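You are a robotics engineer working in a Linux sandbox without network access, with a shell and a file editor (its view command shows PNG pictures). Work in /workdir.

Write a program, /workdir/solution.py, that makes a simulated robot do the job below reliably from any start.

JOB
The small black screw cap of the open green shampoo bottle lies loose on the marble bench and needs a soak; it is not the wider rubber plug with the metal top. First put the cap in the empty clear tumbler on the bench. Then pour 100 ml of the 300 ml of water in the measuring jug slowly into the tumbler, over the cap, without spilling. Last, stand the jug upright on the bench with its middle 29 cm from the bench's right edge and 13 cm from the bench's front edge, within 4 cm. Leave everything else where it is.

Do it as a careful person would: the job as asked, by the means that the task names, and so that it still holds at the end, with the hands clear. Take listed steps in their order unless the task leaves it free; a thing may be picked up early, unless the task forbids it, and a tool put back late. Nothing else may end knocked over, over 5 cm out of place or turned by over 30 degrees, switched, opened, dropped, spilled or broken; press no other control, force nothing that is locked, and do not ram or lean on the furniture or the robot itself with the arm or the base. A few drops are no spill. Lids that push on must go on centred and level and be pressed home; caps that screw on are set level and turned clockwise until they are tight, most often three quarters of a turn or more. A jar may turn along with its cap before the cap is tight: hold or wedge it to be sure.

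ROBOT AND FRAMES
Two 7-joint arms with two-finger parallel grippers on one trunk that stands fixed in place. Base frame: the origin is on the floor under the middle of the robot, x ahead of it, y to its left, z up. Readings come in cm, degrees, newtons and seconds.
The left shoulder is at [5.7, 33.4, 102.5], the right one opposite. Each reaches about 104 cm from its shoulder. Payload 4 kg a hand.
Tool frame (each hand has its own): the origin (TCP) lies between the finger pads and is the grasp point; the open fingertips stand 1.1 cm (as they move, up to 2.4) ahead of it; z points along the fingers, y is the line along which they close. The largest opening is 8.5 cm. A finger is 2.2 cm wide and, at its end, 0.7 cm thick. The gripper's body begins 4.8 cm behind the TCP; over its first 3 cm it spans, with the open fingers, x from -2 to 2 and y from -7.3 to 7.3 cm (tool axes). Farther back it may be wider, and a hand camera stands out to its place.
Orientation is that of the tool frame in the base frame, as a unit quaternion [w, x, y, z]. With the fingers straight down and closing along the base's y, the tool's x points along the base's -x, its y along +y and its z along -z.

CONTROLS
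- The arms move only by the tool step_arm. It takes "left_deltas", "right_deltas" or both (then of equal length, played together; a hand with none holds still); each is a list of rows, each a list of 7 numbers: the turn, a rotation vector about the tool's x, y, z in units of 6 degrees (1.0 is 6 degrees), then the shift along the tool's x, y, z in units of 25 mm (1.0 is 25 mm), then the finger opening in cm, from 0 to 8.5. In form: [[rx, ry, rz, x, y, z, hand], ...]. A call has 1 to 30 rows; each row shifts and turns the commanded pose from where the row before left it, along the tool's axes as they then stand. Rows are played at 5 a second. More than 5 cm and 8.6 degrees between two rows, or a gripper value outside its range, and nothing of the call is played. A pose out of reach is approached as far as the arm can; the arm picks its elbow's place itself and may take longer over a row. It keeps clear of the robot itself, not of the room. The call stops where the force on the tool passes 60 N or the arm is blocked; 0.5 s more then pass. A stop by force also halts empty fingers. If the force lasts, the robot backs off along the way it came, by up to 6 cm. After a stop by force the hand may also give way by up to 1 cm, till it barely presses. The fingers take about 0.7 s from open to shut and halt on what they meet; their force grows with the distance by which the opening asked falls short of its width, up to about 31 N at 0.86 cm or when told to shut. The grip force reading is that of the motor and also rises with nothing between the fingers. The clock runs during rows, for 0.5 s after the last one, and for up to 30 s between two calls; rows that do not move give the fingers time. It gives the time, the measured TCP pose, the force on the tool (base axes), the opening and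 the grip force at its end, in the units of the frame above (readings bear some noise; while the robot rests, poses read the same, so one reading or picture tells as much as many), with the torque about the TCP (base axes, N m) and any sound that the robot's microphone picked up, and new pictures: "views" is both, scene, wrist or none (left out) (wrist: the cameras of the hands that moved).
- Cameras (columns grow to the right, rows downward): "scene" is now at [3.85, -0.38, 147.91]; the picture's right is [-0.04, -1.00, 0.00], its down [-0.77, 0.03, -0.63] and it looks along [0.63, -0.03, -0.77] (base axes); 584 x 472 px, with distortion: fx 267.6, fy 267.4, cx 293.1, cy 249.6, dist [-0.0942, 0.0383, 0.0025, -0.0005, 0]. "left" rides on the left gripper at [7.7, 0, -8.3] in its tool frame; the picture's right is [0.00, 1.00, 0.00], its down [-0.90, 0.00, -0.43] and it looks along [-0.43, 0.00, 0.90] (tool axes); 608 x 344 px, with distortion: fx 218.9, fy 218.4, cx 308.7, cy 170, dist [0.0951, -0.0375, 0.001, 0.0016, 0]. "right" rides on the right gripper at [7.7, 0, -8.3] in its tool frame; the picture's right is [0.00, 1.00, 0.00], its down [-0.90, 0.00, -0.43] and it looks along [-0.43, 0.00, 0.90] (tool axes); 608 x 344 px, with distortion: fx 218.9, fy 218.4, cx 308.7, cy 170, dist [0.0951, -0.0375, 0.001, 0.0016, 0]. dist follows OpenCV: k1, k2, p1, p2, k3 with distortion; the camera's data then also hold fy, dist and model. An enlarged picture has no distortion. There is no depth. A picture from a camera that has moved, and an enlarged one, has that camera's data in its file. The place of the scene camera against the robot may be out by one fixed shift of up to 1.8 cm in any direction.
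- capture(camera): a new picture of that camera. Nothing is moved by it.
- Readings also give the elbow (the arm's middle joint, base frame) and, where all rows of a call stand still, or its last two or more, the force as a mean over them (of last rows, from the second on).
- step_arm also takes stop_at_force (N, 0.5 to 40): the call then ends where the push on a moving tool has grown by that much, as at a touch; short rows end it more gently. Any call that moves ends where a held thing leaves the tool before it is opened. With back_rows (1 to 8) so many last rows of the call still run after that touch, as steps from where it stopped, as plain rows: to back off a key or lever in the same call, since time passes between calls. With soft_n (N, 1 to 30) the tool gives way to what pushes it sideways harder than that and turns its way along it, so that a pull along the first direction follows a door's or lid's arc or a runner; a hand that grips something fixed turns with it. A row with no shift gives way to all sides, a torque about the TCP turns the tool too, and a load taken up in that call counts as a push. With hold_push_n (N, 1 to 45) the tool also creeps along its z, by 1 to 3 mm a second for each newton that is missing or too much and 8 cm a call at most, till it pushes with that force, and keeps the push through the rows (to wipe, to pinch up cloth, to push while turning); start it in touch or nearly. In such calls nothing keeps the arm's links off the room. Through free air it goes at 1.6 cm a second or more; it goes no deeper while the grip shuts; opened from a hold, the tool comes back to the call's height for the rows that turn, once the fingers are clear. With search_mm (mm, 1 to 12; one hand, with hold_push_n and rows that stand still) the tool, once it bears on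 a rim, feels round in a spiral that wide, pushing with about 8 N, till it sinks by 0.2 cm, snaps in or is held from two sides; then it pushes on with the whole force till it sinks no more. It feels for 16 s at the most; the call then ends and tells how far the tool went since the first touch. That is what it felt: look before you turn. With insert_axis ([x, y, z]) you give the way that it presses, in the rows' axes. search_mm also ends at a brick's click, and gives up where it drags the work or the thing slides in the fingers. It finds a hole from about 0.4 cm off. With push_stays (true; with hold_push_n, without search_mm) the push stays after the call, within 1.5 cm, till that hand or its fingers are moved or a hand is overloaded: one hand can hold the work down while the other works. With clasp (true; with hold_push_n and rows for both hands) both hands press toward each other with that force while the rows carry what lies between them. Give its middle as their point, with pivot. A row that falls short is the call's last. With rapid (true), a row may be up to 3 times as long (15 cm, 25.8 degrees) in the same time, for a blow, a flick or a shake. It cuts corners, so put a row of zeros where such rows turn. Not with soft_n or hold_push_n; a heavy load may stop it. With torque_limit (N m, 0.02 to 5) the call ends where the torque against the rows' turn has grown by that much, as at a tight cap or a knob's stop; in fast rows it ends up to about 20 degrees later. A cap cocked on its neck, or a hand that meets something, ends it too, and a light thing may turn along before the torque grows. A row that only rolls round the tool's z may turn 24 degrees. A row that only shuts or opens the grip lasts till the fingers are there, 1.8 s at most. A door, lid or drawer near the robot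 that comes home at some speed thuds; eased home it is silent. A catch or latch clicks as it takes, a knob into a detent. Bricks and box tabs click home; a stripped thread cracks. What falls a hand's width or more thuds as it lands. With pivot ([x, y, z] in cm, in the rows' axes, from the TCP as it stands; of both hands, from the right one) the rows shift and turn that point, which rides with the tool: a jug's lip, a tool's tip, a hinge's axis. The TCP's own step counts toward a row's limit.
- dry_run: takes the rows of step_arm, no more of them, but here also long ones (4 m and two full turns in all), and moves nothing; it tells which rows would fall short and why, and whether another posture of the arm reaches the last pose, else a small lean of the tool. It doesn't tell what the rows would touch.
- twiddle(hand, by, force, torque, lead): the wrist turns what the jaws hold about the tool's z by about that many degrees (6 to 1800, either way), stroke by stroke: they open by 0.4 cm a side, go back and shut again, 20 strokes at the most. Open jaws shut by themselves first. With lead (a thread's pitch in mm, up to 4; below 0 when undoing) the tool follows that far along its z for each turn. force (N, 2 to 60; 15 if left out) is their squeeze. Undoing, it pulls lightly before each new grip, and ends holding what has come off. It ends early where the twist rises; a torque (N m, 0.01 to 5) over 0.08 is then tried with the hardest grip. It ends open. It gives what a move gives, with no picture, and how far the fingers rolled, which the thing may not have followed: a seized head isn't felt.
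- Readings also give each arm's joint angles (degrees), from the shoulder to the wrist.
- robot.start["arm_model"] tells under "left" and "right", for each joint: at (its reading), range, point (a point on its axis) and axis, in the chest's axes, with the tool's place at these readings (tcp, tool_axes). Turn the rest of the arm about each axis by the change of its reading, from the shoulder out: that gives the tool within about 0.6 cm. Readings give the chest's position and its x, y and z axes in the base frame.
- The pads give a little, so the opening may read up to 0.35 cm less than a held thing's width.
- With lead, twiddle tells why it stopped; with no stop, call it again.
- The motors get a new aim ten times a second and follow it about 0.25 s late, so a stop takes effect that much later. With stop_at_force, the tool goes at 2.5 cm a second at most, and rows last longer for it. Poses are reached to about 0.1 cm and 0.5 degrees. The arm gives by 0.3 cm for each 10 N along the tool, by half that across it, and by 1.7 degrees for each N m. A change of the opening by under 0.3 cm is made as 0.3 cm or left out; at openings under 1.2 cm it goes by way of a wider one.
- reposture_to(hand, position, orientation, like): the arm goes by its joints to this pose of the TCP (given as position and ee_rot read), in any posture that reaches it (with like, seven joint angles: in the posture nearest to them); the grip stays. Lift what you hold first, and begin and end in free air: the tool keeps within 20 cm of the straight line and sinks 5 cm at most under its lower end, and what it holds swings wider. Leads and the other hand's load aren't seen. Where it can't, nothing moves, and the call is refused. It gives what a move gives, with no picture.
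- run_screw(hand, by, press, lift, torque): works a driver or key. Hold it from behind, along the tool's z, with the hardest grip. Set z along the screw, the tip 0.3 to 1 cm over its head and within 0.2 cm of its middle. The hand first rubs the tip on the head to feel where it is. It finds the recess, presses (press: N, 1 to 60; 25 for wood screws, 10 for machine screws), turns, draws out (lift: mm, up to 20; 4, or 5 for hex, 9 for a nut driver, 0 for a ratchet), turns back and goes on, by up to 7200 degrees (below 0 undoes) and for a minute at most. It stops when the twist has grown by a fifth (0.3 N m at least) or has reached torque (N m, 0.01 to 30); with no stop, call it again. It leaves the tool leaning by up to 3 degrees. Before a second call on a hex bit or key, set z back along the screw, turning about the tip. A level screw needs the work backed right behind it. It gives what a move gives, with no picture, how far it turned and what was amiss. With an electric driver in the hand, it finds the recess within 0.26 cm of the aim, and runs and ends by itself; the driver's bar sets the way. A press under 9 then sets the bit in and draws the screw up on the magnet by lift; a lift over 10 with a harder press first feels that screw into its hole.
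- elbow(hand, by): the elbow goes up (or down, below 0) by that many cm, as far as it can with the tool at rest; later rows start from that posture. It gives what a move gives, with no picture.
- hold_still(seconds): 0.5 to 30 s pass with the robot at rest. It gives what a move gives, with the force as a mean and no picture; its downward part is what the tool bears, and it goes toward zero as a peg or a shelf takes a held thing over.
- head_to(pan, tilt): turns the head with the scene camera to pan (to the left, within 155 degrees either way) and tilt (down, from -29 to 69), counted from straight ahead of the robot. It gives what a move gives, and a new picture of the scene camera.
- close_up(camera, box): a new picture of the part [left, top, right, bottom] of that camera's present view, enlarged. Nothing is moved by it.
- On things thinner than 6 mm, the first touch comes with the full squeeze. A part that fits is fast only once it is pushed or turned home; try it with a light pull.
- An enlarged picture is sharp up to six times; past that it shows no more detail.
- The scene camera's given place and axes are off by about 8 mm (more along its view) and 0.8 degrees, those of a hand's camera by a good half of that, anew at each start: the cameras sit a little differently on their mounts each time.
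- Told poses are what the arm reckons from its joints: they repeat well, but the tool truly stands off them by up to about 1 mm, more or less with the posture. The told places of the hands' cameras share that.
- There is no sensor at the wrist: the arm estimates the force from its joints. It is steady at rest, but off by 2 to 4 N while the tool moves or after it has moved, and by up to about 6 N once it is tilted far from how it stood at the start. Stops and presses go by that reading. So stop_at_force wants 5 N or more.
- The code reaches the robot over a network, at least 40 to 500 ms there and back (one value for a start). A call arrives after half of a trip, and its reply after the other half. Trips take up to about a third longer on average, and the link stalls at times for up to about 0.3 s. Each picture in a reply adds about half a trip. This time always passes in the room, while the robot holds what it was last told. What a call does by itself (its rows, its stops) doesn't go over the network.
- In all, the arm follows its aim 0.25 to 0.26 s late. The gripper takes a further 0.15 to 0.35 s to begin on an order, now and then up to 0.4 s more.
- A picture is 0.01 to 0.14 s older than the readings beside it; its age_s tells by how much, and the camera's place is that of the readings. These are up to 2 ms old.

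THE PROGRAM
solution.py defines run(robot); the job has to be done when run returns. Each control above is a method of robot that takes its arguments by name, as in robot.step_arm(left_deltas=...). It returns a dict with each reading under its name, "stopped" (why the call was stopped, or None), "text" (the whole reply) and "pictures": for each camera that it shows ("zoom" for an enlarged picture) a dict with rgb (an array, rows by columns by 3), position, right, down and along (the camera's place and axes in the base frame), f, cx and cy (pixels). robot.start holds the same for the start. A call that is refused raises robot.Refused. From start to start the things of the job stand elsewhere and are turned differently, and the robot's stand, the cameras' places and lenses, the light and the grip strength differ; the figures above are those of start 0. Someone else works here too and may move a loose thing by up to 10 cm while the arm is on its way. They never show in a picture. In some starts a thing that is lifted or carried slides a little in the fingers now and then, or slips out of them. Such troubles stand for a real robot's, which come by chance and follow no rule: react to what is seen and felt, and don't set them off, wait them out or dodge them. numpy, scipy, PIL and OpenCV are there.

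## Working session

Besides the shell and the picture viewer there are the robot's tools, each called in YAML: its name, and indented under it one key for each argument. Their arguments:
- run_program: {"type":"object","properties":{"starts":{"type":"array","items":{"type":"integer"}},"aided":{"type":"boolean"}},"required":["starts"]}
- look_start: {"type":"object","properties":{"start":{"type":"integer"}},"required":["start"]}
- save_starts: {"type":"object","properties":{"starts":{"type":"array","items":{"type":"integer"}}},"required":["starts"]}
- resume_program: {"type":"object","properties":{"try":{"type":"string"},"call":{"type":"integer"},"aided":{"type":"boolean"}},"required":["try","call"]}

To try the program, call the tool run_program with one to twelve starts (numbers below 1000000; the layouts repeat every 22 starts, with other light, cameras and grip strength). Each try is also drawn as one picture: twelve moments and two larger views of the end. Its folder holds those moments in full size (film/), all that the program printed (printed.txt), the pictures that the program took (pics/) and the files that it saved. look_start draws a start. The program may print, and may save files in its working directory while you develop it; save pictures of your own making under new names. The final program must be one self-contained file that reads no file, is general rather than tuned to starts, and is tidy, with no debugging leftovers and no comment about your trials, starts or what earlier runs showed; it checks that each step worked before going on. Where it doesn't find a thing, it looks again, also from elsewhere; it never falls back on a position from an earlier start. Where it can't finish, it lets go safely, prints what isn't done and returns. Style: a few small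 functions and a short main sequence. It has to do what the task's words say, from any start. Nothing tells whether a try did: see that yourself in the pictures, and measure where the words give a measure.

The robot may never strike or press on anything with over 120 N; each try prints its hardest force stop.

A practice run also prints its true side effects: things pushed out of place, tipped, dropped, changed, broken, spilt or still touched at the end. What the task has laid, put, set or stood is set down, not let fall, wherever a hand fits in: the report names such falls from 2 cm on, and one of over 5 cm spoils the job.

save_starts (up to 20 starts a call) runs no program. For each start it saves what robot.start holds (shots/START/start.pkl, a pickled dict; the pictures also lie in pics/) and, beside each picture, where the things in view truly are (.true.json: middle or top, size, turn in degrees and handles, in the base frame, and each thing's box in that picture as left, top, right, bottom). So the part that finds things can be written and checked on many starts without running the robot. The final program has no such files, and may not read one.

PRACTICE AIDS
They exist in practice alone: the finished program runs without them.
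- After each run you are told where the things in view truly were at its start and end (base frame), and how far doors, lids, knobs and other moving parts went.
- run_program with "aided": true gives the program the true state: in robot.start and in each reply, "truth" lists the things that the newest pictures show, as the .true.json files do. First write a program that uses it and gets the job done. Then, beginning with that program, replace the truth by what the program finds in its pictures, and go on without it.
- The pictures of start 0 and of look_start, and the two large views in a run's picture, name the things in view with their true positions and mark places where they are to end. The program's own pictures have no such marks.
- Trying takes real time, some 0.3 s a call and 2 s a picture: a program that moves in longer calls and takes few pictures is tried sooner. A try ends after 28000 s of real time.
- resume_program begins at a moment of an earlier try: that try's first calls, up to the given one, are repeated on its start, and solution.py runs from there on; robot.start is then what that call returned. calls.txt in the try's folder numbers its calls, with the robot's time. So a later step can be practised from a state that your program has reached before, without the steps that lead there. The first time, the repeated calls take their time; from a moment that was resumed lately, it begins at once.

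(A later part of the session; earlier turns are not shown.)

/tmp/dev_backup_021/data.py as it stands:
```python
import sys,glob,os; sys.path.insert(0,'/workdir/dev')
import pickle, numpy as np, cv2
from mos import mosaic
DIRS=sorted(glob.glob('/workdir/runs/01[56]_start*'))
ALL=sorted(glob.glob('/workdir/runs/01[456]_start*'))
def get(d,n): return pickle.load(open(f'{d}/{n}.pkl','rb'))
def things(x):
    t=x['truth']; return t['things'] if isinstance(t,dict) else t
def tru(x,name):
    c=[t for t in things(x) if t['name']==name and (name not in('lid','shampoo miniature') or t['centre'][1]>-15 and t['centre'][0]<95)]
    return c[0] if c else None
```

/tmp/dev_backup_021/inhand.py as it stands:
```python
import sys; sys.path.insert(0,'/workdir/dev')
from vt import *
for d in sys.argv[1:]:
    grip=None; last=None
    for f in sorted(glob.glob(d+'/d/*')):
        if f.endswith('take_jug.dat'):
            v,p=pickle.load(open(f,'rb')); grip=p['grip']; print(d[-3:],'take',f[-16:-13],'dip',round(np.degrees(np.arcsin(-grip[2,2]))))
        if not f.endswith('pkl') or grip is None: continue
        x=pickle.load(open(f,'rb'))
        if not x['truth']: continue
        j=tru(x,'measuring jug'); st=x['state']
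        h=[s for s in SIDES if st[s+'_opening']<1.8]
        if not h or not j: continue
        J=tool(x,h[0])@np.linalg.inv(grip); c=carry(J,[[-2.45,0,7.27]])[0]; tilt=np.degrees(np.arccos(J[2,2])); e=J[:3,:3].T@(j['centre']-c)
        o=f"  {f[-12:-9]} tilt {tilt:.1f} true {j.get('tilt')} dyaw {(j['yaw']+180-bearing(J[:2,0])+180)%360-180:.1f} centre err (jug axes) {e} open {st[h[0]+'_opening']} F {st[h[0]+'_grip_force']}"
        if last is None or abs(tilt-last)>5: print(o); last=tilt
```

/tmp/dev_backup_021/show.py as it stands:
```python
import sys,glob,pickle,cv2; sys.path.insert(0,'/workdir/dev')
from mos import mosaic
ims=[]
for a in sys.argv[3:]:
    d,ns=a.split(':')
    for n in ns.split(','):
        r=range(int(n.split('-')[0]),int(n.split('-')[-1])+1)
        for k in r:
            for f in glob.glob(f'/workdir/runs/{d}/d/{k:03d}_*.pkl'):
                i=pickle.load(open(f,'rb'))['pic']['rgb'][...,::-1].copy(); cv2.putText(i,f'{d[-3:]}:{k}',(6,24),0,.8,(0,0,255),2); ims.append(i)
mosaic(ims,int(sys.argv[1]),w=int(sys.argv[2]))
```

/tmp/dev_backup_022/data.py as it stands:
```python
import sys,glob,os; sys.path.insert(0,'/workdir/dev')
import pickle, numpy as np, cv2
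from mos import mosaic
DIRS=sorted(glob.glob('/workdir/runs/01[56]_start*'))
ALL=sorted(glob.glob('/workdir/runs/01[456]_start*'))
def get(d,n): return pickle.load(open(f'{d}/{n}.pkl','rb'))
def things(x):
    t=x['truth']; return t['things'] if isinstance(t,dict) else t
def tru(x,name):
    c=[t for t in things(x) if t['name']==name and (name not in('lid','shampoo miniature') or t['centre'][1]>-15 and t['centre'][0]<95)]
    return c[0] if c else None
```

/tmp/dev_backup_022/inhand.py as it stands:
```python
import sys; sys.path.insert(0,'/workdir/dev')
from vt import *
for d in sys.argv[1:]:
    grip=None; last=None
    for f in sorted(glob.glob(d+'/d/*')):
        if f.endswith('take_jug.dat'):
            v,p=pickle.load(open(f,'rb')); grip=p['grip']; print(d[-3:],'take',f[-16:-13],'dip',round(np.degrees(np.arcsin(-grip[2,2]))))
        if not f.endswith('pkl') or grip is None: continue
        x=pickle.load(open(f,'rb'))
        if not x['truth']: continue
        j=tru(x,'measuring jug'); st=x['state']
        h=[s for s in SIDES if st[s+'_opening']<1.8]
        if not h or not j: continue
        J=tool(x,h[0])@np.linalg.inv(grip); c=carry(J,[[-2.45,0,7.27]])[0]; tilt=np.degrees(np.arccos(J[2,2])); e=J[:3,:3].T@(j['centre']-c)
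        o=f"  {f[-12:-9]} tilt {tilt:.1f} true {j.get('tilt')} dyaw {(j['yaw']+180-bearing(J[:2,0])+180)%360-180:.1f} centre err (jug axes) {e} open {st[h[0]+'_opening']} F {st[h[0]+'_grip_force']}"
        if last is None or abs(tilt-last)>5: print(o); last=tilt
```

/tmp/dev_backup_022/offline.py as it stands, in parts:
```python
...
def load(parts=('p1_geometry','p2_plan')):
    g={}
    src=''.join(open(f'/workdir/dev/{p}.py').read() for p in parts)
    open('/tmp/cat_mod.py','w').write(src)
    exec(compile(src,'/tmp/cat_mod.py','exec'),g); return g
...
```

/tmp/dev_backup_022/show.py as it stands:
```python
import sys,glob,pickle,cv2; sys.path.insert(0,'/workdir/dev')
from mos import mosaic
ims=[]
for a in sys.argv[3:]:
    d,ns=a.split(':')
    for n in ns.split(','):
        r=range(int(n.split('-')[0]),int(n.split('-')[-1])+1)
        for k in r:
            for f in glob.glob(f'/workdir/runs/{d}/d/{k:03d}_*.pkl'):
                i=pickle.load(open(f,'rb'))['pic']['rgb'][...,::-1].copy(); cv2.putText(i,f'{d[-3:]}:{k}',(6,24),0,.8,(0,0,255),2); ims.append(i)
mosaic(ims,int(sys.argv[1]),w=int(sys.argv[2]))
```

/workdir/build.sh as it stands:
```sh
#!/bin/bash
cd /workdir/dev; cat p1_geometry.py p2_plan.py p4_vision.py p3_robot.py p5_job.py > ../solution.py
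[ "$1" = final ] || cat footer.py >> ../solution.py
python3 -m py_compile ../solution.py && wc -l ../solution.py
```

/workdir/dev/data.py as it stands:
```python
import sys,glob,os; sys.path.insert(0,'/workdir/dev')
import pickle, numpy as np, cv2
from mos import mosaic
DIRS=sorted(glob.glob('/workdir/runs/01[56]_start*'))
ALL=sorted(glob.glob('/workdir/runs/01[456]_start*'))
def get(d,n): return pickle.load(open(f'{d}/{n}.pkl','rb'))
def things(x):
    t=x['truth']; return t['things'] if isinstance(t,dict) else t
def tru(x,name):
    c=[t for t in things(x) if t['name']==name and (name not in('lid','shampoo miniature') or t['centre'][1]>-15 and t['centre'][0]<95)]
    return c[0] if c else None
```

```bash
cd /workdir && export OMP_NUM_THREADS=1; timeout 400 python3 /tmp/t33.py jug 2; timeout 170 python3 /tmp/t33.py cap 3 | cut -d' ' -f1,4-11,18-
```

```text
114 front 62 cap [72. 25.] tum [73. 12.] jug [ 69. -16.]@-114 goal [ 75. -28.]| cap 8 job 30 3s 
115 front 58 cap [70. 34.] tum [67. 18.] jug [ 69. -10.]@125 goal [ 71. -20.]| cap 5 job 16 4s 
116 front 60 cap [71. 22.] tum [65.  2.] jug [80. -9.]@59 goal [ 73. -32.]| cap 5 job 20 4s 
117 front 70 cap [83. 24.] tum [79. 12.] jug [77. -4.]@76 goal [ 83. -30.]| cap 19 job 16 5s 
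118 front 64 cap [76. 28.] tum [72.  6.] jug [ 71. -17.]@15 goal [ 77. -25.]| cap 8 job 70 3s 
119 front 65 cap [77. 33.] tum [76. 20.] jug [76. -2.]@-28 goal [ 78. -21.]| cap 19 job None turning 43 21s 
120 front 63 cap [75. 27.] tum [80. 17.] jug [78. -1.]@91 goal [ 76. -27.]| cap 10 job 24 5s 
121 front 70 cap [81. 28.] tum [81. 17.] jug [84. -4.]@-78 goal [ 83. -25.]| cap 12 job 31 3s 
122 front 59 cap [70. 28.] tum [64. 13.] jug [70.  3.]@33 goal [ 72. -26.]| cap 9 job None turning 41 20s 
123 front 59 cap [71. 30.] tum [71. 20.] jug [ 81. -16.]@-135 goal [ 72. -22.]| cap 6 job 37 3s 
124 front 64 cap [77. 34.] tum [79. 23.] jug [72. -1.]@-109 goal [ 77. -19.]| cap 10 job 28 2s 
125 front 64 cap [76. 35.] tum [74. 45.] jug [75. -4.]@17 goal [ 77. -18.]| cap 8 job None turning 46 21s 
126 front 64 cap [76. 29.] tum [71. -7.] jug [ 82. -20.]@-95 goal [ 77. -24.]| cap 14 job 66 2s 
127 front 60 cap [72. 23.] tum [78. 13.] jug [ 74. -16.]@123 goal [ 73. -31.]| cap 10 job 23 2s 
128 front 66 cap [78. 24.] tum [73. 16.] jug [84. -6.]@44 goal [ 79. -29.]| cap 18 job 45 3s 
129 front 58 cap [71. 34.] tum [74. 42.] jug [74. -5.]@49 goal [ 71. -19.]| cap 7 job None turning 50 21s 
130 front 59 cap [70. 35.] tum [64. 15.] jug [73. -2.]@71 goal [ 72. -19.]| cap 5 job 24 3s 
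131 front 64 cap [76. 34.] tum [74. 24.] jug [76.  1.]@118 goal [ 77. -20.]| cap 9 job 15 2s 
132 front 59 cap [70. 23.] tum [65.  5.] jug [ 66. -16.]@-23 goal [ 72. -31.]| cap 5 job None turning 45 16s 
133 front 59 cap [70. 24.] tum [74. 13.] jug [76. -1.]@149 goal [ 72. -30.]| cap 7 job 36 3s 
114 cap [79. 29.] tum [73. 12.] jug [66. 9 1s 
115 cap [73. 26.] tum [67. 18.] jug [76. 9 1s 
116 cap [78. 27.] tum [65.  2.] jug -32.]| cap 6 1s 
117 cap [75. 25.] tum [79. 12.] jug [ cap 11 1s 
118 cap [75. 21.] tum [72.  6.] jug -25.]| cap 8 1s 
119 cap [70. 38.] tum [76. 20.] jug [84. 7 1s 
120 cap [67. 31.] tum [80. 17.] jug [69. cap 9 1s 
121 cap [79. 37.] tum [81. 17.] jug [90. 11 1s 
122 cap [68. 20.] tum [64. 13.] jug [75. 8 1s 
123 cap [81. 31.] tum [71. 20.] jug [ cap 9 1s 
124 cap [74. 41.] tum [79. 23.] jug [ cap 10 1s 
125 cap [83. 29.] tum [74. 45.] jug [84. 7 1s 
126 cap [67. 31.] tum [71. -7.] jug [ cap 9 1s 
127 cap [81. 24.] tum [78. 13.] jug [69. 12 1s 
128 cap [73. 29.] tum [73. 16.] jug [77. 6 1s 
129 cap [66. 26.] tum [74. 42.] jug [70. cap 5 1s 
130 cap [72. 43.] tum [64. 15.] jug [67. 6 1s 
131 cap [74. 43.] tum [74. 24.] jug [79. cap 8 1s 
132 cap [69. 16.] tum [65.  5.] jug -31.]| cap 6 1s 
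133 cap [67. 15.] tum [74. 13.] jug [67. 11 1s 
```

```bash
cd /workdir && ./build.sh && rm -rf /tmp/faults && mkdir /tmp/faults && echo "blindtumbler blindcap blindjug blindtumbler" > /tmp/faults/list
```

```text
1137 ../solution.py
```

run_program:
  starts: [217,224,231,236]
  aided: true

```text
start 217: the program ran to its end; ended at 408 s after 181 calls; force stops 0; side effects: none; picture: runs/026_start217/film.png
truly, at the start (base frame, cm): lid middle [72.0, 34.0, 80.8], turned -90.0 degrees; tumbler middle [75.4, 41.8, 84.6], turned 21.0 degrees; measuring jug middle [70.1, 0.3, 87.3], turned -129.0 degrees; front strip top [72.8, 7.2, 80.0], turned -90.0 degrees
truly, at the end (base frame, cm): tumbler middle [75.4, 41.8, 84.6], turned 21.0 degrees; measuring jug middle [72.5, -19.8, 87.3], turned -122.0 degrees; front strip top [72.8, 7.2, 80.0], turned -90.0 degrees; bathroom door middle [27.5, 92.1, 100.4], turned to 0.0 degrees (shut 0.0, open 88.0)
truly, parts that move: bathroom door turns from 0 (shut) to 88 (open) degrees: 0 at the start, 0 to 0 on the way, 0 at the end; spray trigger turns from 0 (shut) to 20 (open) degrees: -0 at the start, -0 to -0 on the way, -0 at the end; empty soap box flap turns from 0 (shut) to 88 (open) degrees: 62 at the start, 62 to 62 on the way, 62 at the end; shower cap box flap turns from 0 (shut) to 88 (open) degrees: 0 at the start, 0 to 0 on the way, 0 at the end; soap box flap turns from 0 (shut) to 88 (open) degrees: 0 at the start, 0 to 0 on the way, 0 at the end
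Trouble: the left hand did not arrive: it fell short.
Trouble: the left hand did not arrive: it fell short.
Trouble: the tumbler is not seen under the jug.
The cap is in the tumbler.
About 104 ml have been poured.
The jug stands at its place.

start 224: the program ran to its end; ended at 167 s after 89 calls; force stops 0; side effects: none; picture: runs/026_start224/film.png
truly, at the start (base frame, cm): lid middle [72.0, 24.0, 80.8], turned -90.0 degrees; tumbler middle [72.2, 10.8, 84.6], turned 113.0 degrees; measuring jug middle [66.6, -9.1, 87.3], turned 69.0 degrees; front strip top [72.8, -2.8, 80.0], turned -90.0 degrees
truly, at the end (base frame, cm): tumbler middle [72.2, 10.8, 84.6], turned 113.0 degrees; measuring jug middle [74.3, -28.3, 87.3], turned 42.0 degrees; front strip top [72.8, -2.8, 80.0], turned -90.0 degrees; bathroom door middle [27.5, 82.1, 100.4], turned to 0.0 degrees (shut 0.0, open 88.0)
truly, parts that move: bathroom door turns from 0 (shut) to 88 (open) degrees: 0 at the start, 0 to 0 on the way, 0 at the end; door knob turns from 0 (shut) to 60 (open) degrees: -0 at the start, -0 to -0 on the way, -0 at the end; spray trigger turns from 0 (shut) to 20 (open) degrees: -0 at the start, -0 to -0 on the way, -0 at the end; empty soap box flap turns from 0 (shut) to 88 (open) degrees: 62 at the start, 62 to 62 on the way, 62 at the end; shower cap box flap turns from 0 (shut) to 88 (open) degrees: 0 at the start, 0 to 0 on the way, 0 at the end; soap box flap turns from 0 (shut) to 88 (open) degrees: 0 at the start, 0 to 0 on the way, 0 at the end
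The cap is in the tumbler.
About 104 ml have been poured.
The jug stands at its place.

start 231: the program ran to its end; ended at 178 s after 90 calls; force stops 0; side effects: none; picture: runs/026_start231/film.png
truly, at the start (base frame, cm): lid middle [82.0, 29.0, 80.8], turned -90.0 degrees; tumbler middle [82.1, 17.5, 84.6], turned 6.0 degrees; measuring jug middle [90.4, -5.9, 87.3], turned 102.0 degrees; front strip top [82.8, 2.3, 80.0], turned -90.0 degrees; bathroom door middle [37.5, 87.1, 100.4], turned to 0.0 degrees (shut 0.0, open 88.0)
truly, at the end (base frame, cm): tumbler middle [82.3, 17.4, 84.6], turned 8.0 degrees; measuring jug middle [84.0, -24.3, 87.3], turned 65.0 degrees; front strip top [82.8, 2.3, 80.0], turned -90.0 degrees; bathroom door middle [37.5, 87.1, 100.4], turned to 0.0 degrees (shut 0.0, open 88.0)
truly, parts that move: bathroom door turns from 0 (shut) to 88 (open) degrees: 0 at the start, 0 to 0 on the way, 0 at the end; spray trigger turns from 0 (shut) to 20 (open) degrees: -0 at the start, -0 to -0 on the way, -0 at the end; empty soap box flap turns from 0 (shut) to 88 (open) degrees: 62 at the start, 62 to 62 on the way, 62 at the end; shower cap box flap turns from 0 (shut) to 88 (open) degrees: 0 at the start, 0 to 0 on the way, 0 at the end; soap box flap turns from 0 (shut) to 88 (open) degrees: 0 at the start, 0 to 0 on the way, 0 at the end
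The cap is in the tumbler.
About 94 ml have been poured.
The jug stands at its place.

start 236: the program ran to its end; ended at 199 s after 104 calls; force stops 0; side effects: none; picture: runs/026_start236/film.png
truly, at the start (base frame, cm): lid middle [77.0, 29.0, 80.8], turned -90.0 degrees; tumbler middle [71.7, -7.1, 84.6], turned -129.0 degrees; measuring jug middle [88.6, -11.9, 87.3], turned 86.0 degrees; front strip top [77.8, 2.3, 80.0], turned -90.0 degrees; bathroom door middle [32.5, 87.1, 100.4], turned to 0.0 degrees (shut 0.0, open 88.0)
truly, at the end (base frame, cm): lid middle [73.3, -8.4, 83.6], turned -177.0 degrees; tumbler middle [71.7, -7.1, 84.6], turned -129.0 degrees; measuring jug middle [78.9, -25.5, 87.3], turned 74.0 degrees; front strip top [77.8, 2.3, 80.0], turned -90.0 degrees; bathroom door middle [32.5, 87.1, 100.4], turned to 0.0 degrees (shut 0.0, open 88.0)
truly, parts that move: bathroom door turns from 0 (shut) to 88 (open) degrees: 0 at the start, 0 to 0 on the way, 0 at the end; spray trigger turns from 0 (shut) to 20 (open) degrees: -0 at the start, -0 to -0 on the way, -0 at the end; empty soap box flap turns from 0 (shut) to 88 (open) degrees: 62 at the start, 62 to 62 on the way, 62 at the end; shower cap box flap turns from 0 (shut) to 88 (open) degrees: 0 at the start, 0 to 0 on the way, 0 at the end; soap box flap turns from 0 (shut) to 88 (open) degrees: 0 at the start, 0 to 0 on the way, 0 at the end
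Trouble: the tumbler has moved.
The cap is in the tumbler.
About 110 ml have been poured.
The jug stands at its place.
```

```bash
cd /workdir && rm -rf /tmp/faults; grep -v "locate\|pad_offset\|withdraw ()\|water_volume\| tip (" runs/026_start217/log.txt | cut -c1-190; echo; sed -n 1,40p runs/026_start236/log.txt | cut -c1-150
```

```text
[   0.0     0] FAULT blindcap /workdir/runs/026_start217
[  17.5    41] 7 survey () -> (tumbler=[75.17 40.64] goal=[ 72.69 -20.5 ] jug=[71.06  1.33 80.  ]@50)
[  17.5    41] INJECT blindcap
[  25.0    42] 8 grip left 8.5 8.52 [0.7, 0.6, 2.1]
[  31.8    53] 11 find_cap () -> [72.2  34.23]
[  31.8    55] 11 > pick_cap (cost=24.69 style=(50.82, 78, 0) side=left)
[  35.5    59] 12 grip left 4.2 4.24 [1.8, -1.7, 1.7]
[  39.2    66] 14 realign ([-0.33  0.04]) -> None
[  39.2    68] 15 confirm_tumbler () -> None
[  43.1    75] 18 realign ([ 0.13 -0.24]) -> None
[  43.1    77] 19 confirm_tumbler () -> None
[  48.0    83] 22 grip left 0 2.04 [1.3, 0.3, 1.8]
[  56.9    98] 26 grip left 2.7 2.76 [0.6, 0.1, 0.2]
[  60.1   103] 28 grip left 0 0.0 [1.2, -0.1, 2.4]
[  60.1   103] 28 next_step TROUBLE the left hand did not arrive: it fell short
[  61.5   105] 29 grip left 3.2 3.19 [1.2, 0.0, 2.5]
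[  62.3   106] 30 withdraw TROUBLE the left hand did not arrive: it fell short
[  68.8   134] 37 survey () -> (tumbler=[74.98 40.43] goal=[ 72.47 -20.72] jug=[70.86  1.13 80.  ]@50)
[  68.8   134] 37 find_cap () -> None
[  68.8   163] 37 > take_jug (cost=48.45 drop=3 side=left gdip=3.00 place=[74.47 22.28 80.  ]@100)
[ 106.4   193] 38 grip left 3.6 3.6 [0.9, 0.2, 1.4]
[ 115.1   209] 40 confirm_tumbler () -> None
[ 118.2   216] 43 confirm_tumbler () -> None
[ 118.2   222] 45 fit_jug () -> ([72.14  1.93 80.15]@50, 0.75)
[ 124.4   231] 47 grip left 0 1.24 [0.4, -1.6, 1.5]
[ 124.4   231] 47 > set_down ([75.75 23.07 80.  ]@100, 3)
[ 128.6   241] 49 fit_jug () -> ([76.77 22.97 83.2 ]@104, 0.51)
[ 131.5   247] 50 check_grip bar [-0.17 -0.97  0.24] yaw 3.6
[ 136.2   256] STOP 52 step_arm stopped in row 10 (left hand): the force on the tool changed by as much as was asked; the commanded pose now lies on the row's line, as far along as the tool 
[ 137.4   259] 53 grip left 3.6 3.6 [-0.4, -2.0, 1.7]
[ 137.4   259] 53 next_step (ml=0.00 tilt=0.00) -> None
[ 153.4   300] 62 survey () -> (tumbler=[74.99 40.46] goal=[ 72.47 -20.72] jug=[74.17 22.01 80.  ]@101)
[ 153.4   302] 62 > take_jug (cost=37.91 lift=3 heading=90 drop=3 side=left gdip=25.00 place=[ 73.39 -19.95  80.  ]@40)
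[ 164.3   307] 63 grip left 3.6 3.64 [0.0, 0.6, 0.4]
[ 172.0   320] 65 confirm_tumbler () -> None
[ 175.5   328] 68 confirm_tumbler () -> None
[ 175.5   334] 70 fit_jug () -> ([75.04 23.47 80.06]@103, 0.77)
[ 182.2   344] 72 grip left 0 1.2 [-0.8, 1.6, 1.3]
[ 182.2   344] 72 > pour ()
[ 184.0   351] 74 fit_jug () -> ([75.42 27.3  82.98]@92, 0.52)
[ 186.9   358] 75 check_grip bar [-0.25 -1.42 -0.13] yaw 2.1
[ 186.9   360] 76 confirm_tumbler () -> None
[ 191.8   383] 78 fit_jug () -> ([75.84 24.89 89.1 ]@83, 0.52)
[ 194.5   411] 79 check_grip bar [-0.18 -1.72 -0.52] yaw -1.4
[ 198.7   453] 81 > set_down ([75.04 23.47 80.  ]@103, 11)
[ 201.5   463] 83 fit_jug () -> ([75.09 23.16 90.94]@102, 0.52)
[ 204.0   468] 84 check_grip bar [-0.16 -2.   -0.39] yaw -1.7
[ 209.3   478] STOP 86 step_arm stopped in row 10 (left hand): the force on the tool changed by as much as was asked; the commanded pose now lies on the row's line, as far along as the tool 
[ 210.7   481] 87 grip left 3.6 3.64 [-1.8, 1.1, 1.1]
[ 210.7   481] 87 next_step TROUBLE the tumbler is not seen under the jug
[ 225.8   521] 96 survey () -> (tumbler=[74.99 40.46] goal=[ 72.47 -20.72] jug=[73.52 22.2  80.  ]@103)
[ 225.8   546] 96 > take_jug (cost=57.61 drop=3 side=left gdip=3.00 place=[74.47 -1.72 80.  ]@70)
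[ 258.4   576] 97 grip left 3.6 3.64 [0.6, -0.3, 0.7]
[ 267.8   592] 99 confirm_tumbler () -> None
[ 271.7   599] 102 confirm_tumbler () -> None
[ 271.7   604] 104 fit_jug () -> ([74.62 23.65 80.17]@104, 0.79)
[ 277.9   612] 106 grip left 0 1.24 [-0.8, -0.4, 1.5]
[ 277.9   612] 106 > set_down ([75.56 -0.27 80.  ]@70, 3)
[ 282.1   623] 108 fit_jug () -> ([76.61 -0.62 83.07]@69, 0.47)
[ 284.5   628] 109 check_grip bar [ 0.05 -0.53  0.12] yaw -0.6
[ 290.3   638] 112 grip left 3.6 3.6 [-1.8, -1.9, 1.2]
[ 290.3   638] 112 next_step (ml=0.00 tilt=-3.00) -> None
[ 305.3   677] 121 survey () -> (tumbler=[74.99 40.43] goal=[ 72.47 -20.72] jug=[73.53 -0.7  80.  ]@71)
[ 305.3   679] 121 > take_jug (cost=47.17 lift=7.50 heading=105 drop=7.50 side=left gdip=36.00 place=[ 73.07 -19.68  80.  ]@60)
[ 315.2   685] 122 grip left 3.6 3.6 [1.3, -1.2, 2.0]
[ 322.6   697] 124 confirm_tumbler () -> None
[ 325.5   703] 127 confirm_tumbler () -> None
[ 325.5   708] 129 fit_jug () -> ([74.66  0.26 80.01]@72, 0.58)
[ 331.8   715] 131 grip left 0 1.2 [-0.1, 1.3, 0.6]
[ 331.8   715] 131 > pour ()
[ 337.5   726] 133 fit_jug () -> ([79.15 28.09 87.26]@103, 0.47)
[ 339.6   729] 134 check_grip bar [-0.06 -0.56 -0.18] yaw -1.8
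[ 339.6   731] 135 confirm_tumbler () -> None
[ 344.4   746] 137 fit_jug () -> ([79.9  25.81 89.17]@112, 0.48)
[ 347.2   764] 138 check_grip bar [-0.08 -1.95 -0.56] yaw 2.6
[ 368.4   973] 163 > set_down ([ 74.19 -18.73  80.  ]@60, 7.50)
[ 376.0   991] 166 fit_jug () -> ([ 74.12 -18.65  87.41]@61, 0.47)
[ 378.1   995] 167 check_grip bar [ 0.02 -2.13 -0.48] yaw 4.2
[ 383.6  1008] 170 grip left 3.6 3.64 [0.1, -1.1, 2.1]
[ 383.6  1008] 170 next_step (ml=103.53 tilt=71.03) -> None
[ 397.7  1048] 179 survey () -> (tumbler=[74.98 40.43] goal=[ 72.47 -20.72] jug=[ 72.82 -18.49  80.  ]@57)
[ 397.7  1049] 179 next_step (ml=103.53 tilt=71.03) -> None
[ 404.9  1052] END

[   0.0     0] FAULT blindtumbler /workdir/runs/026_start236
[  16.0    21] 2 withdraw () -> None
[  17.2    29] INJECT blindtumbler
[  19.0    30] 7 grip left 8.5 8.53 [1.2, -0.2, 0.2]
[  21.9    37] 9 pad_offset () -> ([-0.6   0.39  0.87], 0.6884377)
[  25.8    44] 10 locate (tumbler_score) -> ([71.9  -6.73 80.  ], 0.81091803)
[  25.8    45] 10 locate (tumbler_score) -> ([71.9  -6.8  79.91], 0.81560564)
[  25.8    47] 10 locate (rim_score) -> ([ 88.97 -15.67  80.  ], 0.82737213)
[  25.8    48] 10 locate (rim_score) -> ([ 87.83 -15.44  80.71], 0.89089864)
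[  25.8    54] 11 locate (tumbler_score) -> ([71.9  -6.73 80.  ], 0.81091803)
[  25.8    55] 11 locate (rim_score) -> ([ 88.06 -15.44  80.62], 0.88282365)
[  25.8    55] 11 locate (rim_score) -> ([ 88.94 -15.67  80.  ], 0.864523)
[  25.8    55] 11 survey () -> (tumbler=[71.9  -6.73] goal=[ 78.58 -27.59] jug=[ 88.94 -15.67  80.  ]@-94)
[  25.8    56] 11 locate (cap_score) -> ([76.93 27.28 80.85], 0.9035005)
[  25.8    56] 11 locate (cap_score) -> ([72.52 -6.6  81.95], 0.057115186)
[  25.8    56] 11 find_cap () -> [76.93 27.28]
[  25.8    57] 11 > pick_cap (cost=15.35 style=(19.97, 78, -30) side=left)
[  35.2    61] 12 grip left 4.2 4.2 [2.1, 0.3, 1.4]
[  38.9    68] 14 pad_offset () -> ([-0.44  0.47  0.6 ], 0.7065862)
[  38.9    68] 14 locate (cap_score) -> ([77.04 29.26 80.85], 0.58753765)
[  38.9    68] 14 realign ([0.11 1.98]) -> None
[  38.9    70] 15 locate (tumbler_score) -> ([72.23 -6.49 80.  ], 0.8833566)
[  38.9    70] 15 confirm_tumbler TROUBLE the tumbler has moved
[  38.9    70] 15 next_step TROUBLE the tumbler has moved
[  45.0    77] 17 withdraw () -> None
[  46.1    79] 18 withdraw () -> None
[  47.2    86] 22 locate (tumbler_score) -> ([72.23 -6.47 80.  ], 0.8548917)
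[  47.2    87] 22 locate (tumbler_score) -> ([70.7  -6.33 81.38], 0.95472807)
[  47.2    89] 22 locate (rim_score) -> ([ 89.03 -13.7   80.  ], 0.8385666)
[  47.2    90] 22 locate (rim_score) -> ([ 87.32 -13.37  81.18], 0.87777215)
[  47.2    96] 23 locate (tumbler_score) -> ([72.23 -6.47 80.  ], 0.8548917)
[  47.2    97] 23 locate (rim_score) -> ([ 87.48 -13.37  80.96], 0.88338315)
[  47.2    97] 23 locate (rim_score) -> ([ 89.03 -13.68  80.  ], 0.85946107)
[  47.2    97] 23 survey () -> (tumbler=[72.23 -6.47] goal=[ 78.71 -25.61] jug=[ 89.03 -13.68  80.  ]@-96)
[  47.2    97] 23 locate (cap_score) -> ([77.02 29.3  80.85], 0.9040127)
[  47.2    97] 23 locate (cap_score) -> ([72.28 -4.38 81.95], 0.047916222)
[  47.2    97] 23 find_cap () -> [77.02 29.3 ]
[  47.2    98] 23 > pick_cap (cost=15.26 style=(21.60, 78, -30) side=left)
[  56.7   101] 24 grip left 4.2 4.2 [2.5, 0.1, 1.2]
[  60.5   108] 26 pad_offset () -> ([-0.48  0.48  0.59], 0.71162146)
```

```bash
cd /workdir && export OMP_NUM_THREADS=1; python3 - <<'E'
import sys; sys.path.insert(0,'/workdir/dev')
from vt import *
last=None
for f in sorted(glob.glob('/workdir/runs/026_start231/d/*.pkl')):
    x=pickle.load(open(f,'rb')); t=tru(x,'tumbler')
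    if t and (t['centre'],t['yaw'])!=last: last=(t['centre'],t['yaw']); print(f[-14:],last)
E
grep -v "pad_offset\|withdraw ()\|water_volume\| tip (" runs/026_start231/log.txt | sed -n 1,50p | cut -c1-170
```

```text
/003_scene.pkl ([82.1, 17.5, 84.6], 6.0)
d/029_zoom.pkl ([82.3, 17.4, 84.6], 8.0)
[   0.0     0] FAULT blindtumbler /workdir/runs/026_start231
[  16.9    29] INJECT blindtumbler
[  18.8    30] 7 grip left 8.5 8.53 [-1.5, 0.1, 0.7]
[  26.0    43] 10 locate (tumbler_score) -> ([82.17 17.57 80.  ], 0.5996478)
[  26.0    44] 10 locate (tumbler_score) -> ([82.17 17.54 79.91], 0.6096764)
[  26.0    46] 10 locate (rim_score) -> ([89.93 -8.   80.  ], 0.83513814)
[  26.0    47] 10 locate (rim_score) -> ([89.89 -8.   80.02], 0.83515304)
[  26.0    53] 11 locate (tumbler_score) -> ([82.14 17.57 80.  ], 0.6022456)
[  26.0    54] 11 locate (rim_score) -> ([89.64 -8.11 80.18], 0.884363)
[  26.0    54] 11 locate (rim_score) -> ([89.91 -8.   80.  ], 0.8861431)
[  26.0    54] 11 survey () -> (tumbler=[82.14 17.57] goal=[ 82.49 -24.9 ] jug=[89.91 -8.   80.  ]@-79)
[  26.0    54] 11 locate (cap_score) -> ([81.33 28.9  80.85], 0.90201426)
[  26.0    54] 11 locate (cap_score) -> ([79.03 16.94 81.95], -0.017302057)
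[  26.0    54] 11 find_cap () -> [81.33 28.9 ]
[  26.0    56] 11 > pick_cap (cost=12.22 style=(-28.35, 70, 0) side=left)
[  34.8    60] 12 grip left 4.2 4.25 [1.2, 1.1, -1.6]
[  38.0    66] 14 locate (cap_score) -> ([82.13 29.12 80.85], 0.6942929)
[  38.0    66] 14 realign ([0.8  0.22]) -> None
[  38.0    68] 15 locate (tumbler_score) -> ([82.32 17.74 80.  ], 0.829724)
[  38.0    68] 15 confirm_tumbler () -> None
[  38.0    70] 16 locate (rim_score) -> ([90.71 -7.78 80.  ], 0.8769295)
[  42.6    75] 18 locate (cap_score) -> ([82.11 29.03 80.85], 0.82751894)
[  42.6    75] 18 realign ([-0.02 -0.09]) -> None
[  42.6    77] 19 locate (tumbler_score) -> ([82.3  17.66 80.  ], 0.8341586)
[  42.6    77] 19 confirm_tumbler () -> None
[  42.6    79] 20 locate (rim_score) -> ([90.69 -7.87 80.  ], 0.87668985)
[  47.2    83] 22 grip left 0 2.04 [-0.6, 0.5, 0.7]
[  50.7    91] 24 locate (tumbler_score) -> ([82.14 17.45 80.  ], 0.62866884)
[  55.5   101] 26 grip left 2.7 2.72 [-0.8, -0.3, 0.5]
[  60.9   110] 29 locate (tumbler_score) -> ([82.41 17.54 80.  ], 0.85343075)
[  60.9   110] 29 realign ([-0.27 -0.09]) -> None
[  60.9   110] 29 next_step (ml=0.00 tilt=0.00) -> None
[  62.5   118] 33 locate (tumbler_score) -> ([82.2 17.5 80. ], 0.8050744)
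[  62.5   118] 33 locate (tumbler_score) -> ([82.13 17.48 80.04], 0.8061876)
[  62.5   121] 33 locate (rim_score) -> ([90.43 -8.   80.  ], 0.86265147)
[  62.5   122] 33 locate (rim_score) -> ([90.43 -8.   80.  ], 0.86265147)
[  62.5   128] 34 locate (tumbler_score) -> ([82.2 17.5 80. ], 0.8050744)
[  62.5   129] 34 locate (rim_score) -> ([90.34 -7.93 80.04], 0.8894063)
[  62.5   129] 34 locate (rim_score) -> ([90.43 -7.93 80.  ], 0.88816226)
[  62.5   129] 34 survey () -> (tumbler=[82.2 17.5] goal=[ 82.98 -24.86] jug=[90.43 -7.93 80.  ]@-79)
[  62.5   129] 34 locate (cap_score) -> ([84.67 16.68 80.85], 0.7782374)
[  62.5   129] 34 locate (cap_score) -> ([83.4  16.43 81.95], 0.77814376)
[  62.5   129] 34 find_cap () -> None
[  62.5   132] 34 > take_jug (cost=31.27 lift=12 heading=270 drop=12 side=left gdip=3.00 place=[ 82.38 -25.89  80.  ]@-120)
[  74.5   139] 35 grip left 3.6 3.64 [-0.9, 0.7, -1.6]
[  83.8   150] 37 locate (tumbler_score) -> ([93.09  6.21 80.  ], 0.089430846)
[  83.8   150] 37 confirm_tumbler () -> None
[  83.8   152] 38 locate (rim_score) -> ([90.43 -7.98 80.  ], 0.28030196)
[  87.1   156] 40 locate (tumbler_score) -> ([82.2  17.54 80.  ], 0.70377946)
[  87.1   156] 40 confirm_tumbler () -> None
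```

```bash
cd /workdir && export OMP_NUM_THREADS=1; grep -n "^\[ 19[0-9]" runs/026_start217/log.txt | cut -c1-150; python3 dev/inhand.py runs/026_start217 2>&1 | tail -12; python3 dev/liperr.py runs/026_start217 | tail -3; python3 dev/show.py 3 640 026_start217:74,78,80,137,139,161
```

```text
93:[ 191.8   378] 77 tip (54.00) -> None
94:[ 191.8   383] 78 fit_jug () -> ([75.84 24.89 89.1 ]@83, 0.52)
95:[ 194.5   411] 79 check_grip bar [-0.18 -1.72 -0.52] yaw -1.4
96:[ 194.5   414] 80 locate (tumbler_score) -> ([74.91 40.26 80.  ], 0.15145852)
97:[ 198.7   453] 81 tip (0) -> None
98:[ 198.7   453] 81 > set_down ([75.04 23.47 80.  ]@103, 11)
  049 tilt 0.3 true 2 dyaw 5.1 centre err (jug axes) [-0.02  0.05  0.11] open 1.2 F 26.7
217 take 062 dip 25
  078 tilt 54.0 true 54 dyaw 1.3 centre err (jug axes) [ 0.01 -1.06 -0.3 ] open 1.2 F 27.0
  083 tilt 4.2 true 4 dyaw -0.8 centre err (jug axes) [-0.03 -1.22 -0.46] open 1.2 F 26.8
217 take 096 dip 3
217 take 121 dip 36
  137 tilt 53.4 true 54 dyaw 11.3 centre err (jug axes) [-0.04 -0.82 -0.13] open 1.2 F 27.2
  142 tilt 59.0 true 60 dyaw 12.4 centre err (jug axes) [-0.05 -0.8  -0.04] open 1.2 F 27.1
  150 tilt 64.4 true 65 dyaw 14.8 centre err (jug axes) [-0.   -0.83 -0.09] open 1.2 F 27.0
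  158 tilt 70.3 true 71 dyaw 18.4 centre err (jug axes) [-0.1  -0.78 -0.07] open 1.2 F 26.8
  162 tilt 53.8 true 54 dyaw 10.0 centre err (jug axes) [-0.   -0.78 -0.03] open 1.2 F 26.9
  166 tilt 0.9 true 0 dyaw 5.9 centre err (jug axes) [-0.09 -0.9  -0.15] open 1.2 F 26.7
217 left hd 105 tilt 71 lip(ahead,left,up) [-0.71  2.24 11.51] lowest [-0.71  1.94 11.5 ] rot [-1.52  0.12  6.24] bar [-0.05 -1.59  0.04]
```

View /tmp/m.png

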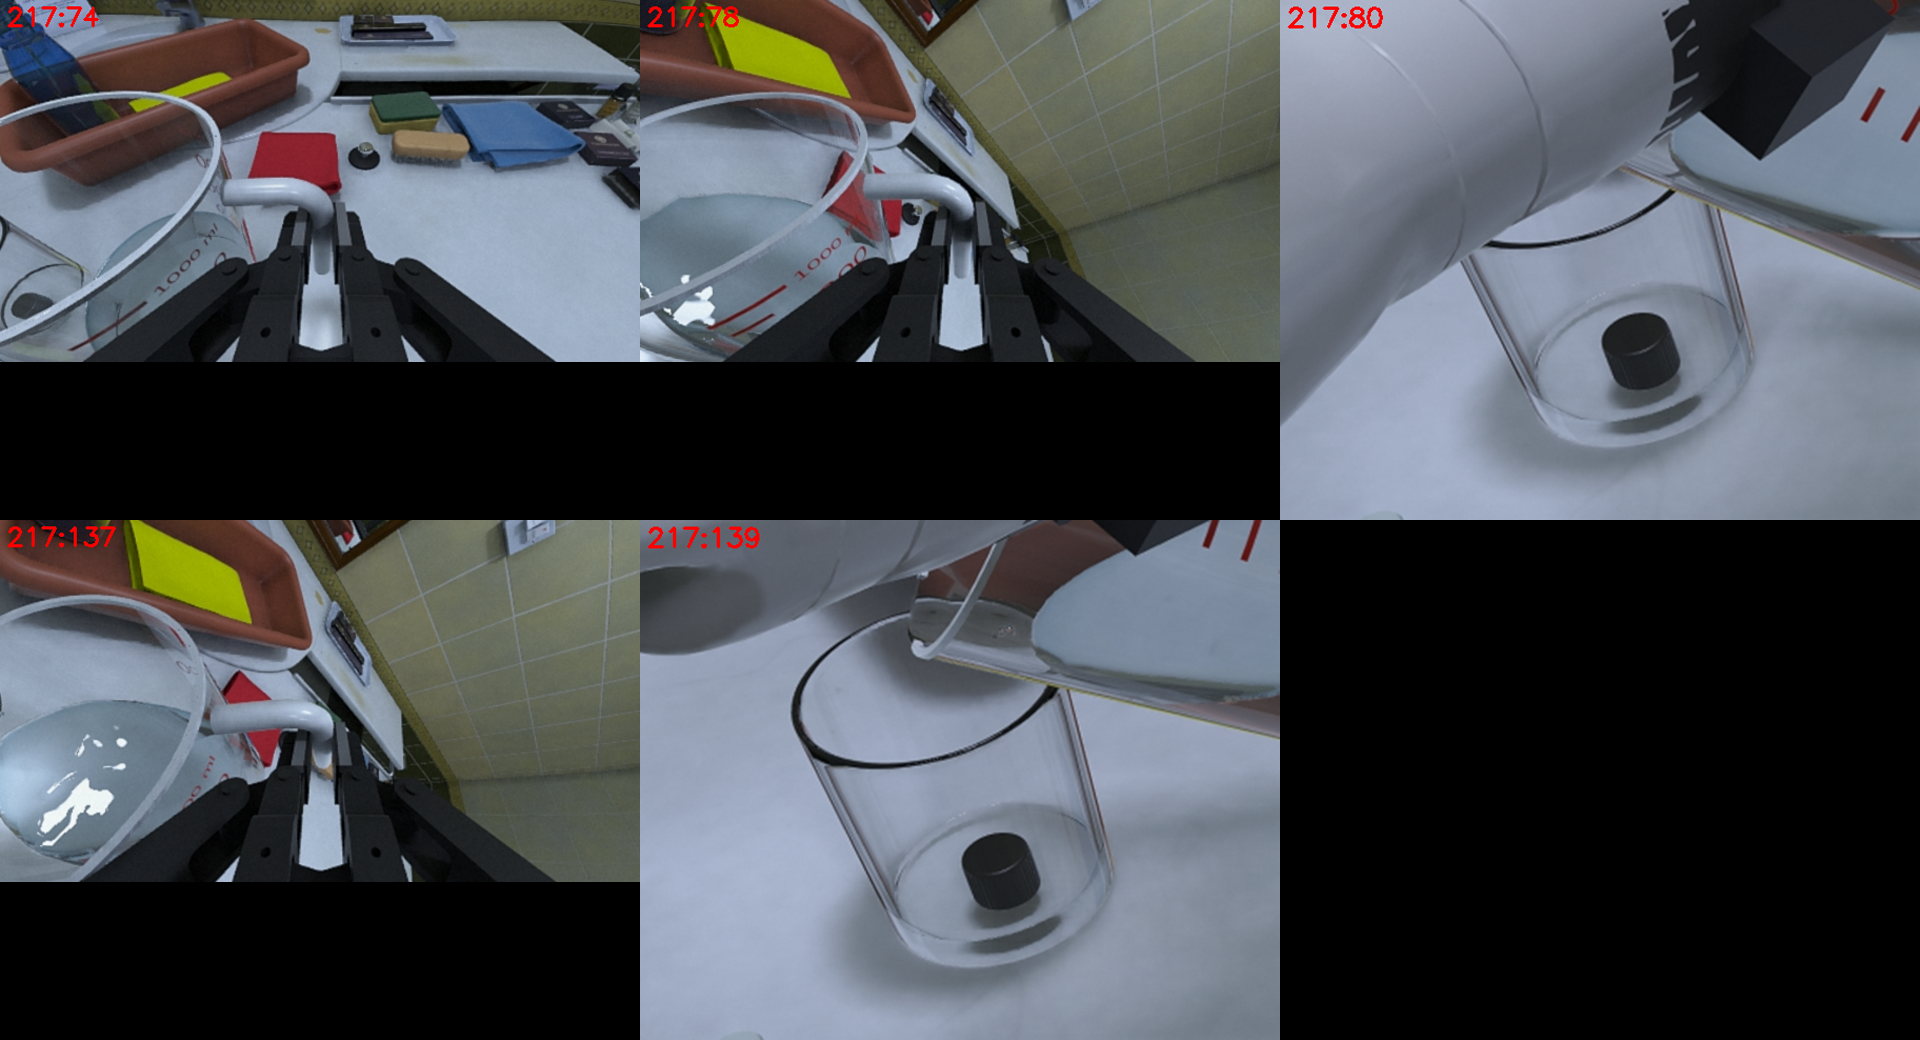

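```bash
cd /workdir && export OMP_NUM_THREADS=1; cat dev/liperr.py; python3 dev/liperr.py runs/02[2346]_* 2>&1 | cut -c1-170
```

```text
import sys; sys.path.insert(0,'/workdir/dev')
from vt import *
from scipy.optimize import least_squares
def true_jug(x,h,grip):
    """true jug pose from centre, yaw, tilt, with the bar near the fingers"""
    j=tru(x,'measuring jug'); J0=tool(x,h)@np.linalg.inv(grip)
    def mk(p): 
        J=J0.copy(); J[:3,:3]=J0[:3,:3]@Rotation.from_rotvec(p,degrees=True).as_matrix(); J[:3,3]=j['centre']-J[:3,:3]@[-2.45,0,7.27]; return J
    def res(p):
        J=mk(p); b=np.linalg.inv(J0)@np.r_[carry(J,[BAR])[0],1]-np.r_[BAR,1]; t=np.degrees(np.arccos(min(1,J[2,2])))
        return [((bearing(J[:2,0])-j['yaw'])%360-180)*max(.2,np.cos(np.radians(t)))/.3,(t-j.get('tilt',0))/.5,p[0]/2.5,p[1]/2.5,b[0]/.2,b[1]/.6]
    s=least_squares(res,[0.1,0.1,0.1]); return mk(s.x),s.x,J0
if __name__=='__main__':
  for d in sys.argv[1:]:
    for f in sorted(glob.glob(d+'/d/*')):
        if f.endswith('take_jug.dat'): v,p=pickle.load(open(f,'rb')); grip=p['grip']; head=p.get('heading')
        if not f.endswith('pkl'): continue
        x=pickle.load(open(f,'rb')); st=x['state']
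        if not x['truth'] or not tru(x,'measuring jug') or not tru(x,'tumbler'): continue
        if tru(x,'measuring jug').get('tilt',0)<66: continue
        h=[s for s in SIDES if st[s+'_opening']<1.8][0]
        J,rv,J0=true_jug(x,h,grip); T=np.linalg.inv(standing(tru(x,'tumbler')['centre'],head))
        rim=carry(T@J,ring(5.85,14.5,360)); low=rim[np.argmin(rim[:,2])]; lip=carry(T@J,[LIP])[0]
        o=f"{d[-3:]} {h} hd {head} tilt {tru(x,'measuring jug')['tilt']} lip(ahead,left,up) {lip} lowest {low} rot {rv} bar {(np.linalg.inv(J0)@np.r_[carry(J,[BAR])[0],1])[:3]-BAR}"
    print(o)
177 right hd 120 tilt 71 lip(ahead,left,up) [-0.02  0.17 11.31] lowest [-0.02  0.07 11.3 ] rot [-0.41 -0.61  1.91] bar [ 0.02 -0.43  0.14]
178 right hd 135 tilt 72 lip(ahead,left,up) [ 0.03  0.08 11.44] lowest [ 0.03 -0.02 11.43] rot [-0.01 -0.5  -0.51] bar [-0.05  0.01  0.19]
180 left hd 255 tilt 71 lip(ahead,left,up) [ 0.09 -0.3  11.5 ] lowest [ 0.09 -0.4  11.5 ] rot [-0.54 -0.21  5.26] bar [-0.05 -0.6   0.31]
181 right hd 135 tilt 71 lip(ahead,left,up) [ 0.28  0.35 11.72] lowest [ 0.27  0.05 11.71] rot [ 0.08 -0.96  0.06] bar [0.17 0.06 0.16]
182 right hd 150 tilt 72 lip(ahead,left,up) [-0.07  0.67 11.56] lowest [-0.07  0.37 11.55] rot [0.41 0.3  0.07] bar [-0.01  0.41  0.33]
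183 right hd 120 tilt 71 lip(ahead,left,up) [-0.46 -0.08 11.69] lowest [-0.45  0.02 11.69] rot [-0.41 -1.23  2.92] bar [-0.12 -0.55 -0.03]
184 left hd 255 tilt 72 lip(ahead,left,up) [-0.02 -0.13 11.34] lowest [-0.02 -0.02 11.34] rot [-0.07 -0.51  0.48] bar [ 0.04 -0.07  0.08]
184 left hd 255 tilt 72 lip(ahead,left,up) [-0.02 -0.13 11.34] lowest [-0.02 -0.02 11.34] rot [-0.07 -0.51  0.48] bar [ 0.04 -0.07  0.08]
187 left hd 255 tilt 71 lip(ahead,left,up) [ 0.04 -0.36 11.6 ] lowest [ 0.03 -0.16 11.6 ] rot [-0.56 -0.56 -0.85] bar [-0.05 -0.6   0.34]
191 left hd 90 tilt 72 lip(ahead,left,up) [ 0.32  0.8  11.64] lowest [ 0.33  0.6  11.64] rot [-0.94  0.35  2.76] bar [-0.01 -0.99  0.01]
193 right hd 120 tilt 72 lip(ahead,left,up) [-0.01  0.15 11.54] lowest [-0.01 -0.05 11.54] rot [-0.03 -0.7  -1.91] bar [ 0.01 -0.    0.11]
196 right hd 135 tilt 70 lip(ahead,left,up) [ 0.15  0.23 11.57] lowest [ 0.15  0.02 11.56] rot [-0.26 -1.54  1.87] bar [-0.02 -0.23 -0.01]
199 right hd 120 tilt 71 lip(ahead,left,up) [-0.38  0.02 11.5 ] lowest [-0.38 -0.19 11.5 ] rot [-0.25 -1.14 -0.06] bar [-0.05 -0.19 -0.15]
201 left hd 255 tilt 71 lip(ahead,left,up) [ 0.14  0.28 11.41] lowest [ 0.15  0.18 11.41] rot [ 0.06  0.24 -7.37] bar [-0.04  0.09  0.42]
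202 left hd 240 tilt 71 lip(ahead,left,up) [-0.05 -0.08 11.3 ] lowest [-0.05 -0.08 11.3 ] rot [ 0.43 -0.52 -2.63] bar [0.02 0.46 0.13]
204 right hd 135 tilt 71 lip(ahead,left,up) [ 0.27  0.32 11.7 ] lowest [ 0.27  0.11 11.7 ] rot [-0.06 -0.88 -0.47] bar [-0.01 -0.03  0.02]
204 right hd 135 tilt 71 lip(ahead,left,up) [ 0.27  0.32 11.7 ] lowest [ 0.27  0.11 11.7 ] rot [-0.06 -0.88 -0.47] bar [-0.01 -0.03  0.02]
208 left hd 90 tilt 71 lip(ahead,left,up) [ 0.54  0.58 11.61] lowest [ 0.53  0.27 11.6 ] rot [-1.62  0.33  4.79] bar [-0.02 -1.68 -0.02]
209 left hd 270 tilt 71 lip(ahead,left,up) [ 0.03 -0.62 11.6 ] lowest [ 0.03 -0.62 11.6 ] rot [-0.7  -0.07  3.87] bar [-0.08 -0.79  0.35]
211 left hd 240 tilt 70 lip(ahead,left,up) [ 0.38 -0.58 11.67] lowest [ 0.38 -0.38 11.66] rot [ 0.19 -1.39  0.12] bar [-0.02  0.13 -0.06]
205 right hd 120 tilt 71 lip(ahead,left,up) [ 0.06  0.73 11.52] lowest [ 0.06  0.42 11.51] rot [ 0.32 -0.05 -2.06] bar [0.05 0.3  0.31]
205 right hd 120 tilt 71 lip(ahead,left,up) [ 0.06  0.73 11.52] lowest [ 0.06  0.42 11.51] rot [ 0.32 -0.05 -2.06] bar [0.05 0.3  0.31]
215 right hd 120 tilt 72 lip(ahead,left,up) [ 0.37  0.23 11.84] lowest [ 0.36  0.02 11.83] rot [-0.12 -1.35 -1.02] bar [-0.03 -0.04  0.09]
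215 right hd 120 tilt 72 lip(ahead,left,up) [ 0.37  0.23 11.84] lowest [ 0.36  0.02 11.83] rot [-0.12 -1.35 -1.02] bar [-0.03 -0.04  0.09]
217 left hd 105 tilt 71 lip(ahead,left,up) [-0.71  2.24 11.51] lowest [-0.71  1.94 11.5 ] rot [-1.52  0.12  6.24] bar [-0.05 -1.59  0.04]
224 left hd 255 tilt 71 lip(ahead,left,up) [ 0.09 -0.33 11.48] lowest [ 0.09 -0.33 11.48] rot [-0.13 -2.56  0.13] bar [-0.26 -0.11 -0.26]
231 left hd 270 tilt 71 lip(ahead,left,up) [-0.16 -0.32 11.5 ] lowest [-0.17 -0.21 11.5 ] rot [-0.51  0.22  1.09] bar [-0.09 -0.56  0.43]
236 right hd 285 tilt 72 lip(ahead,left,up) [ 0.22 -0.01 11.47] lowest [ 0.23  0.5  11.44] rot [ 2.01  0.82 -5.45] bar [-0.    2.02 -0.39]
```

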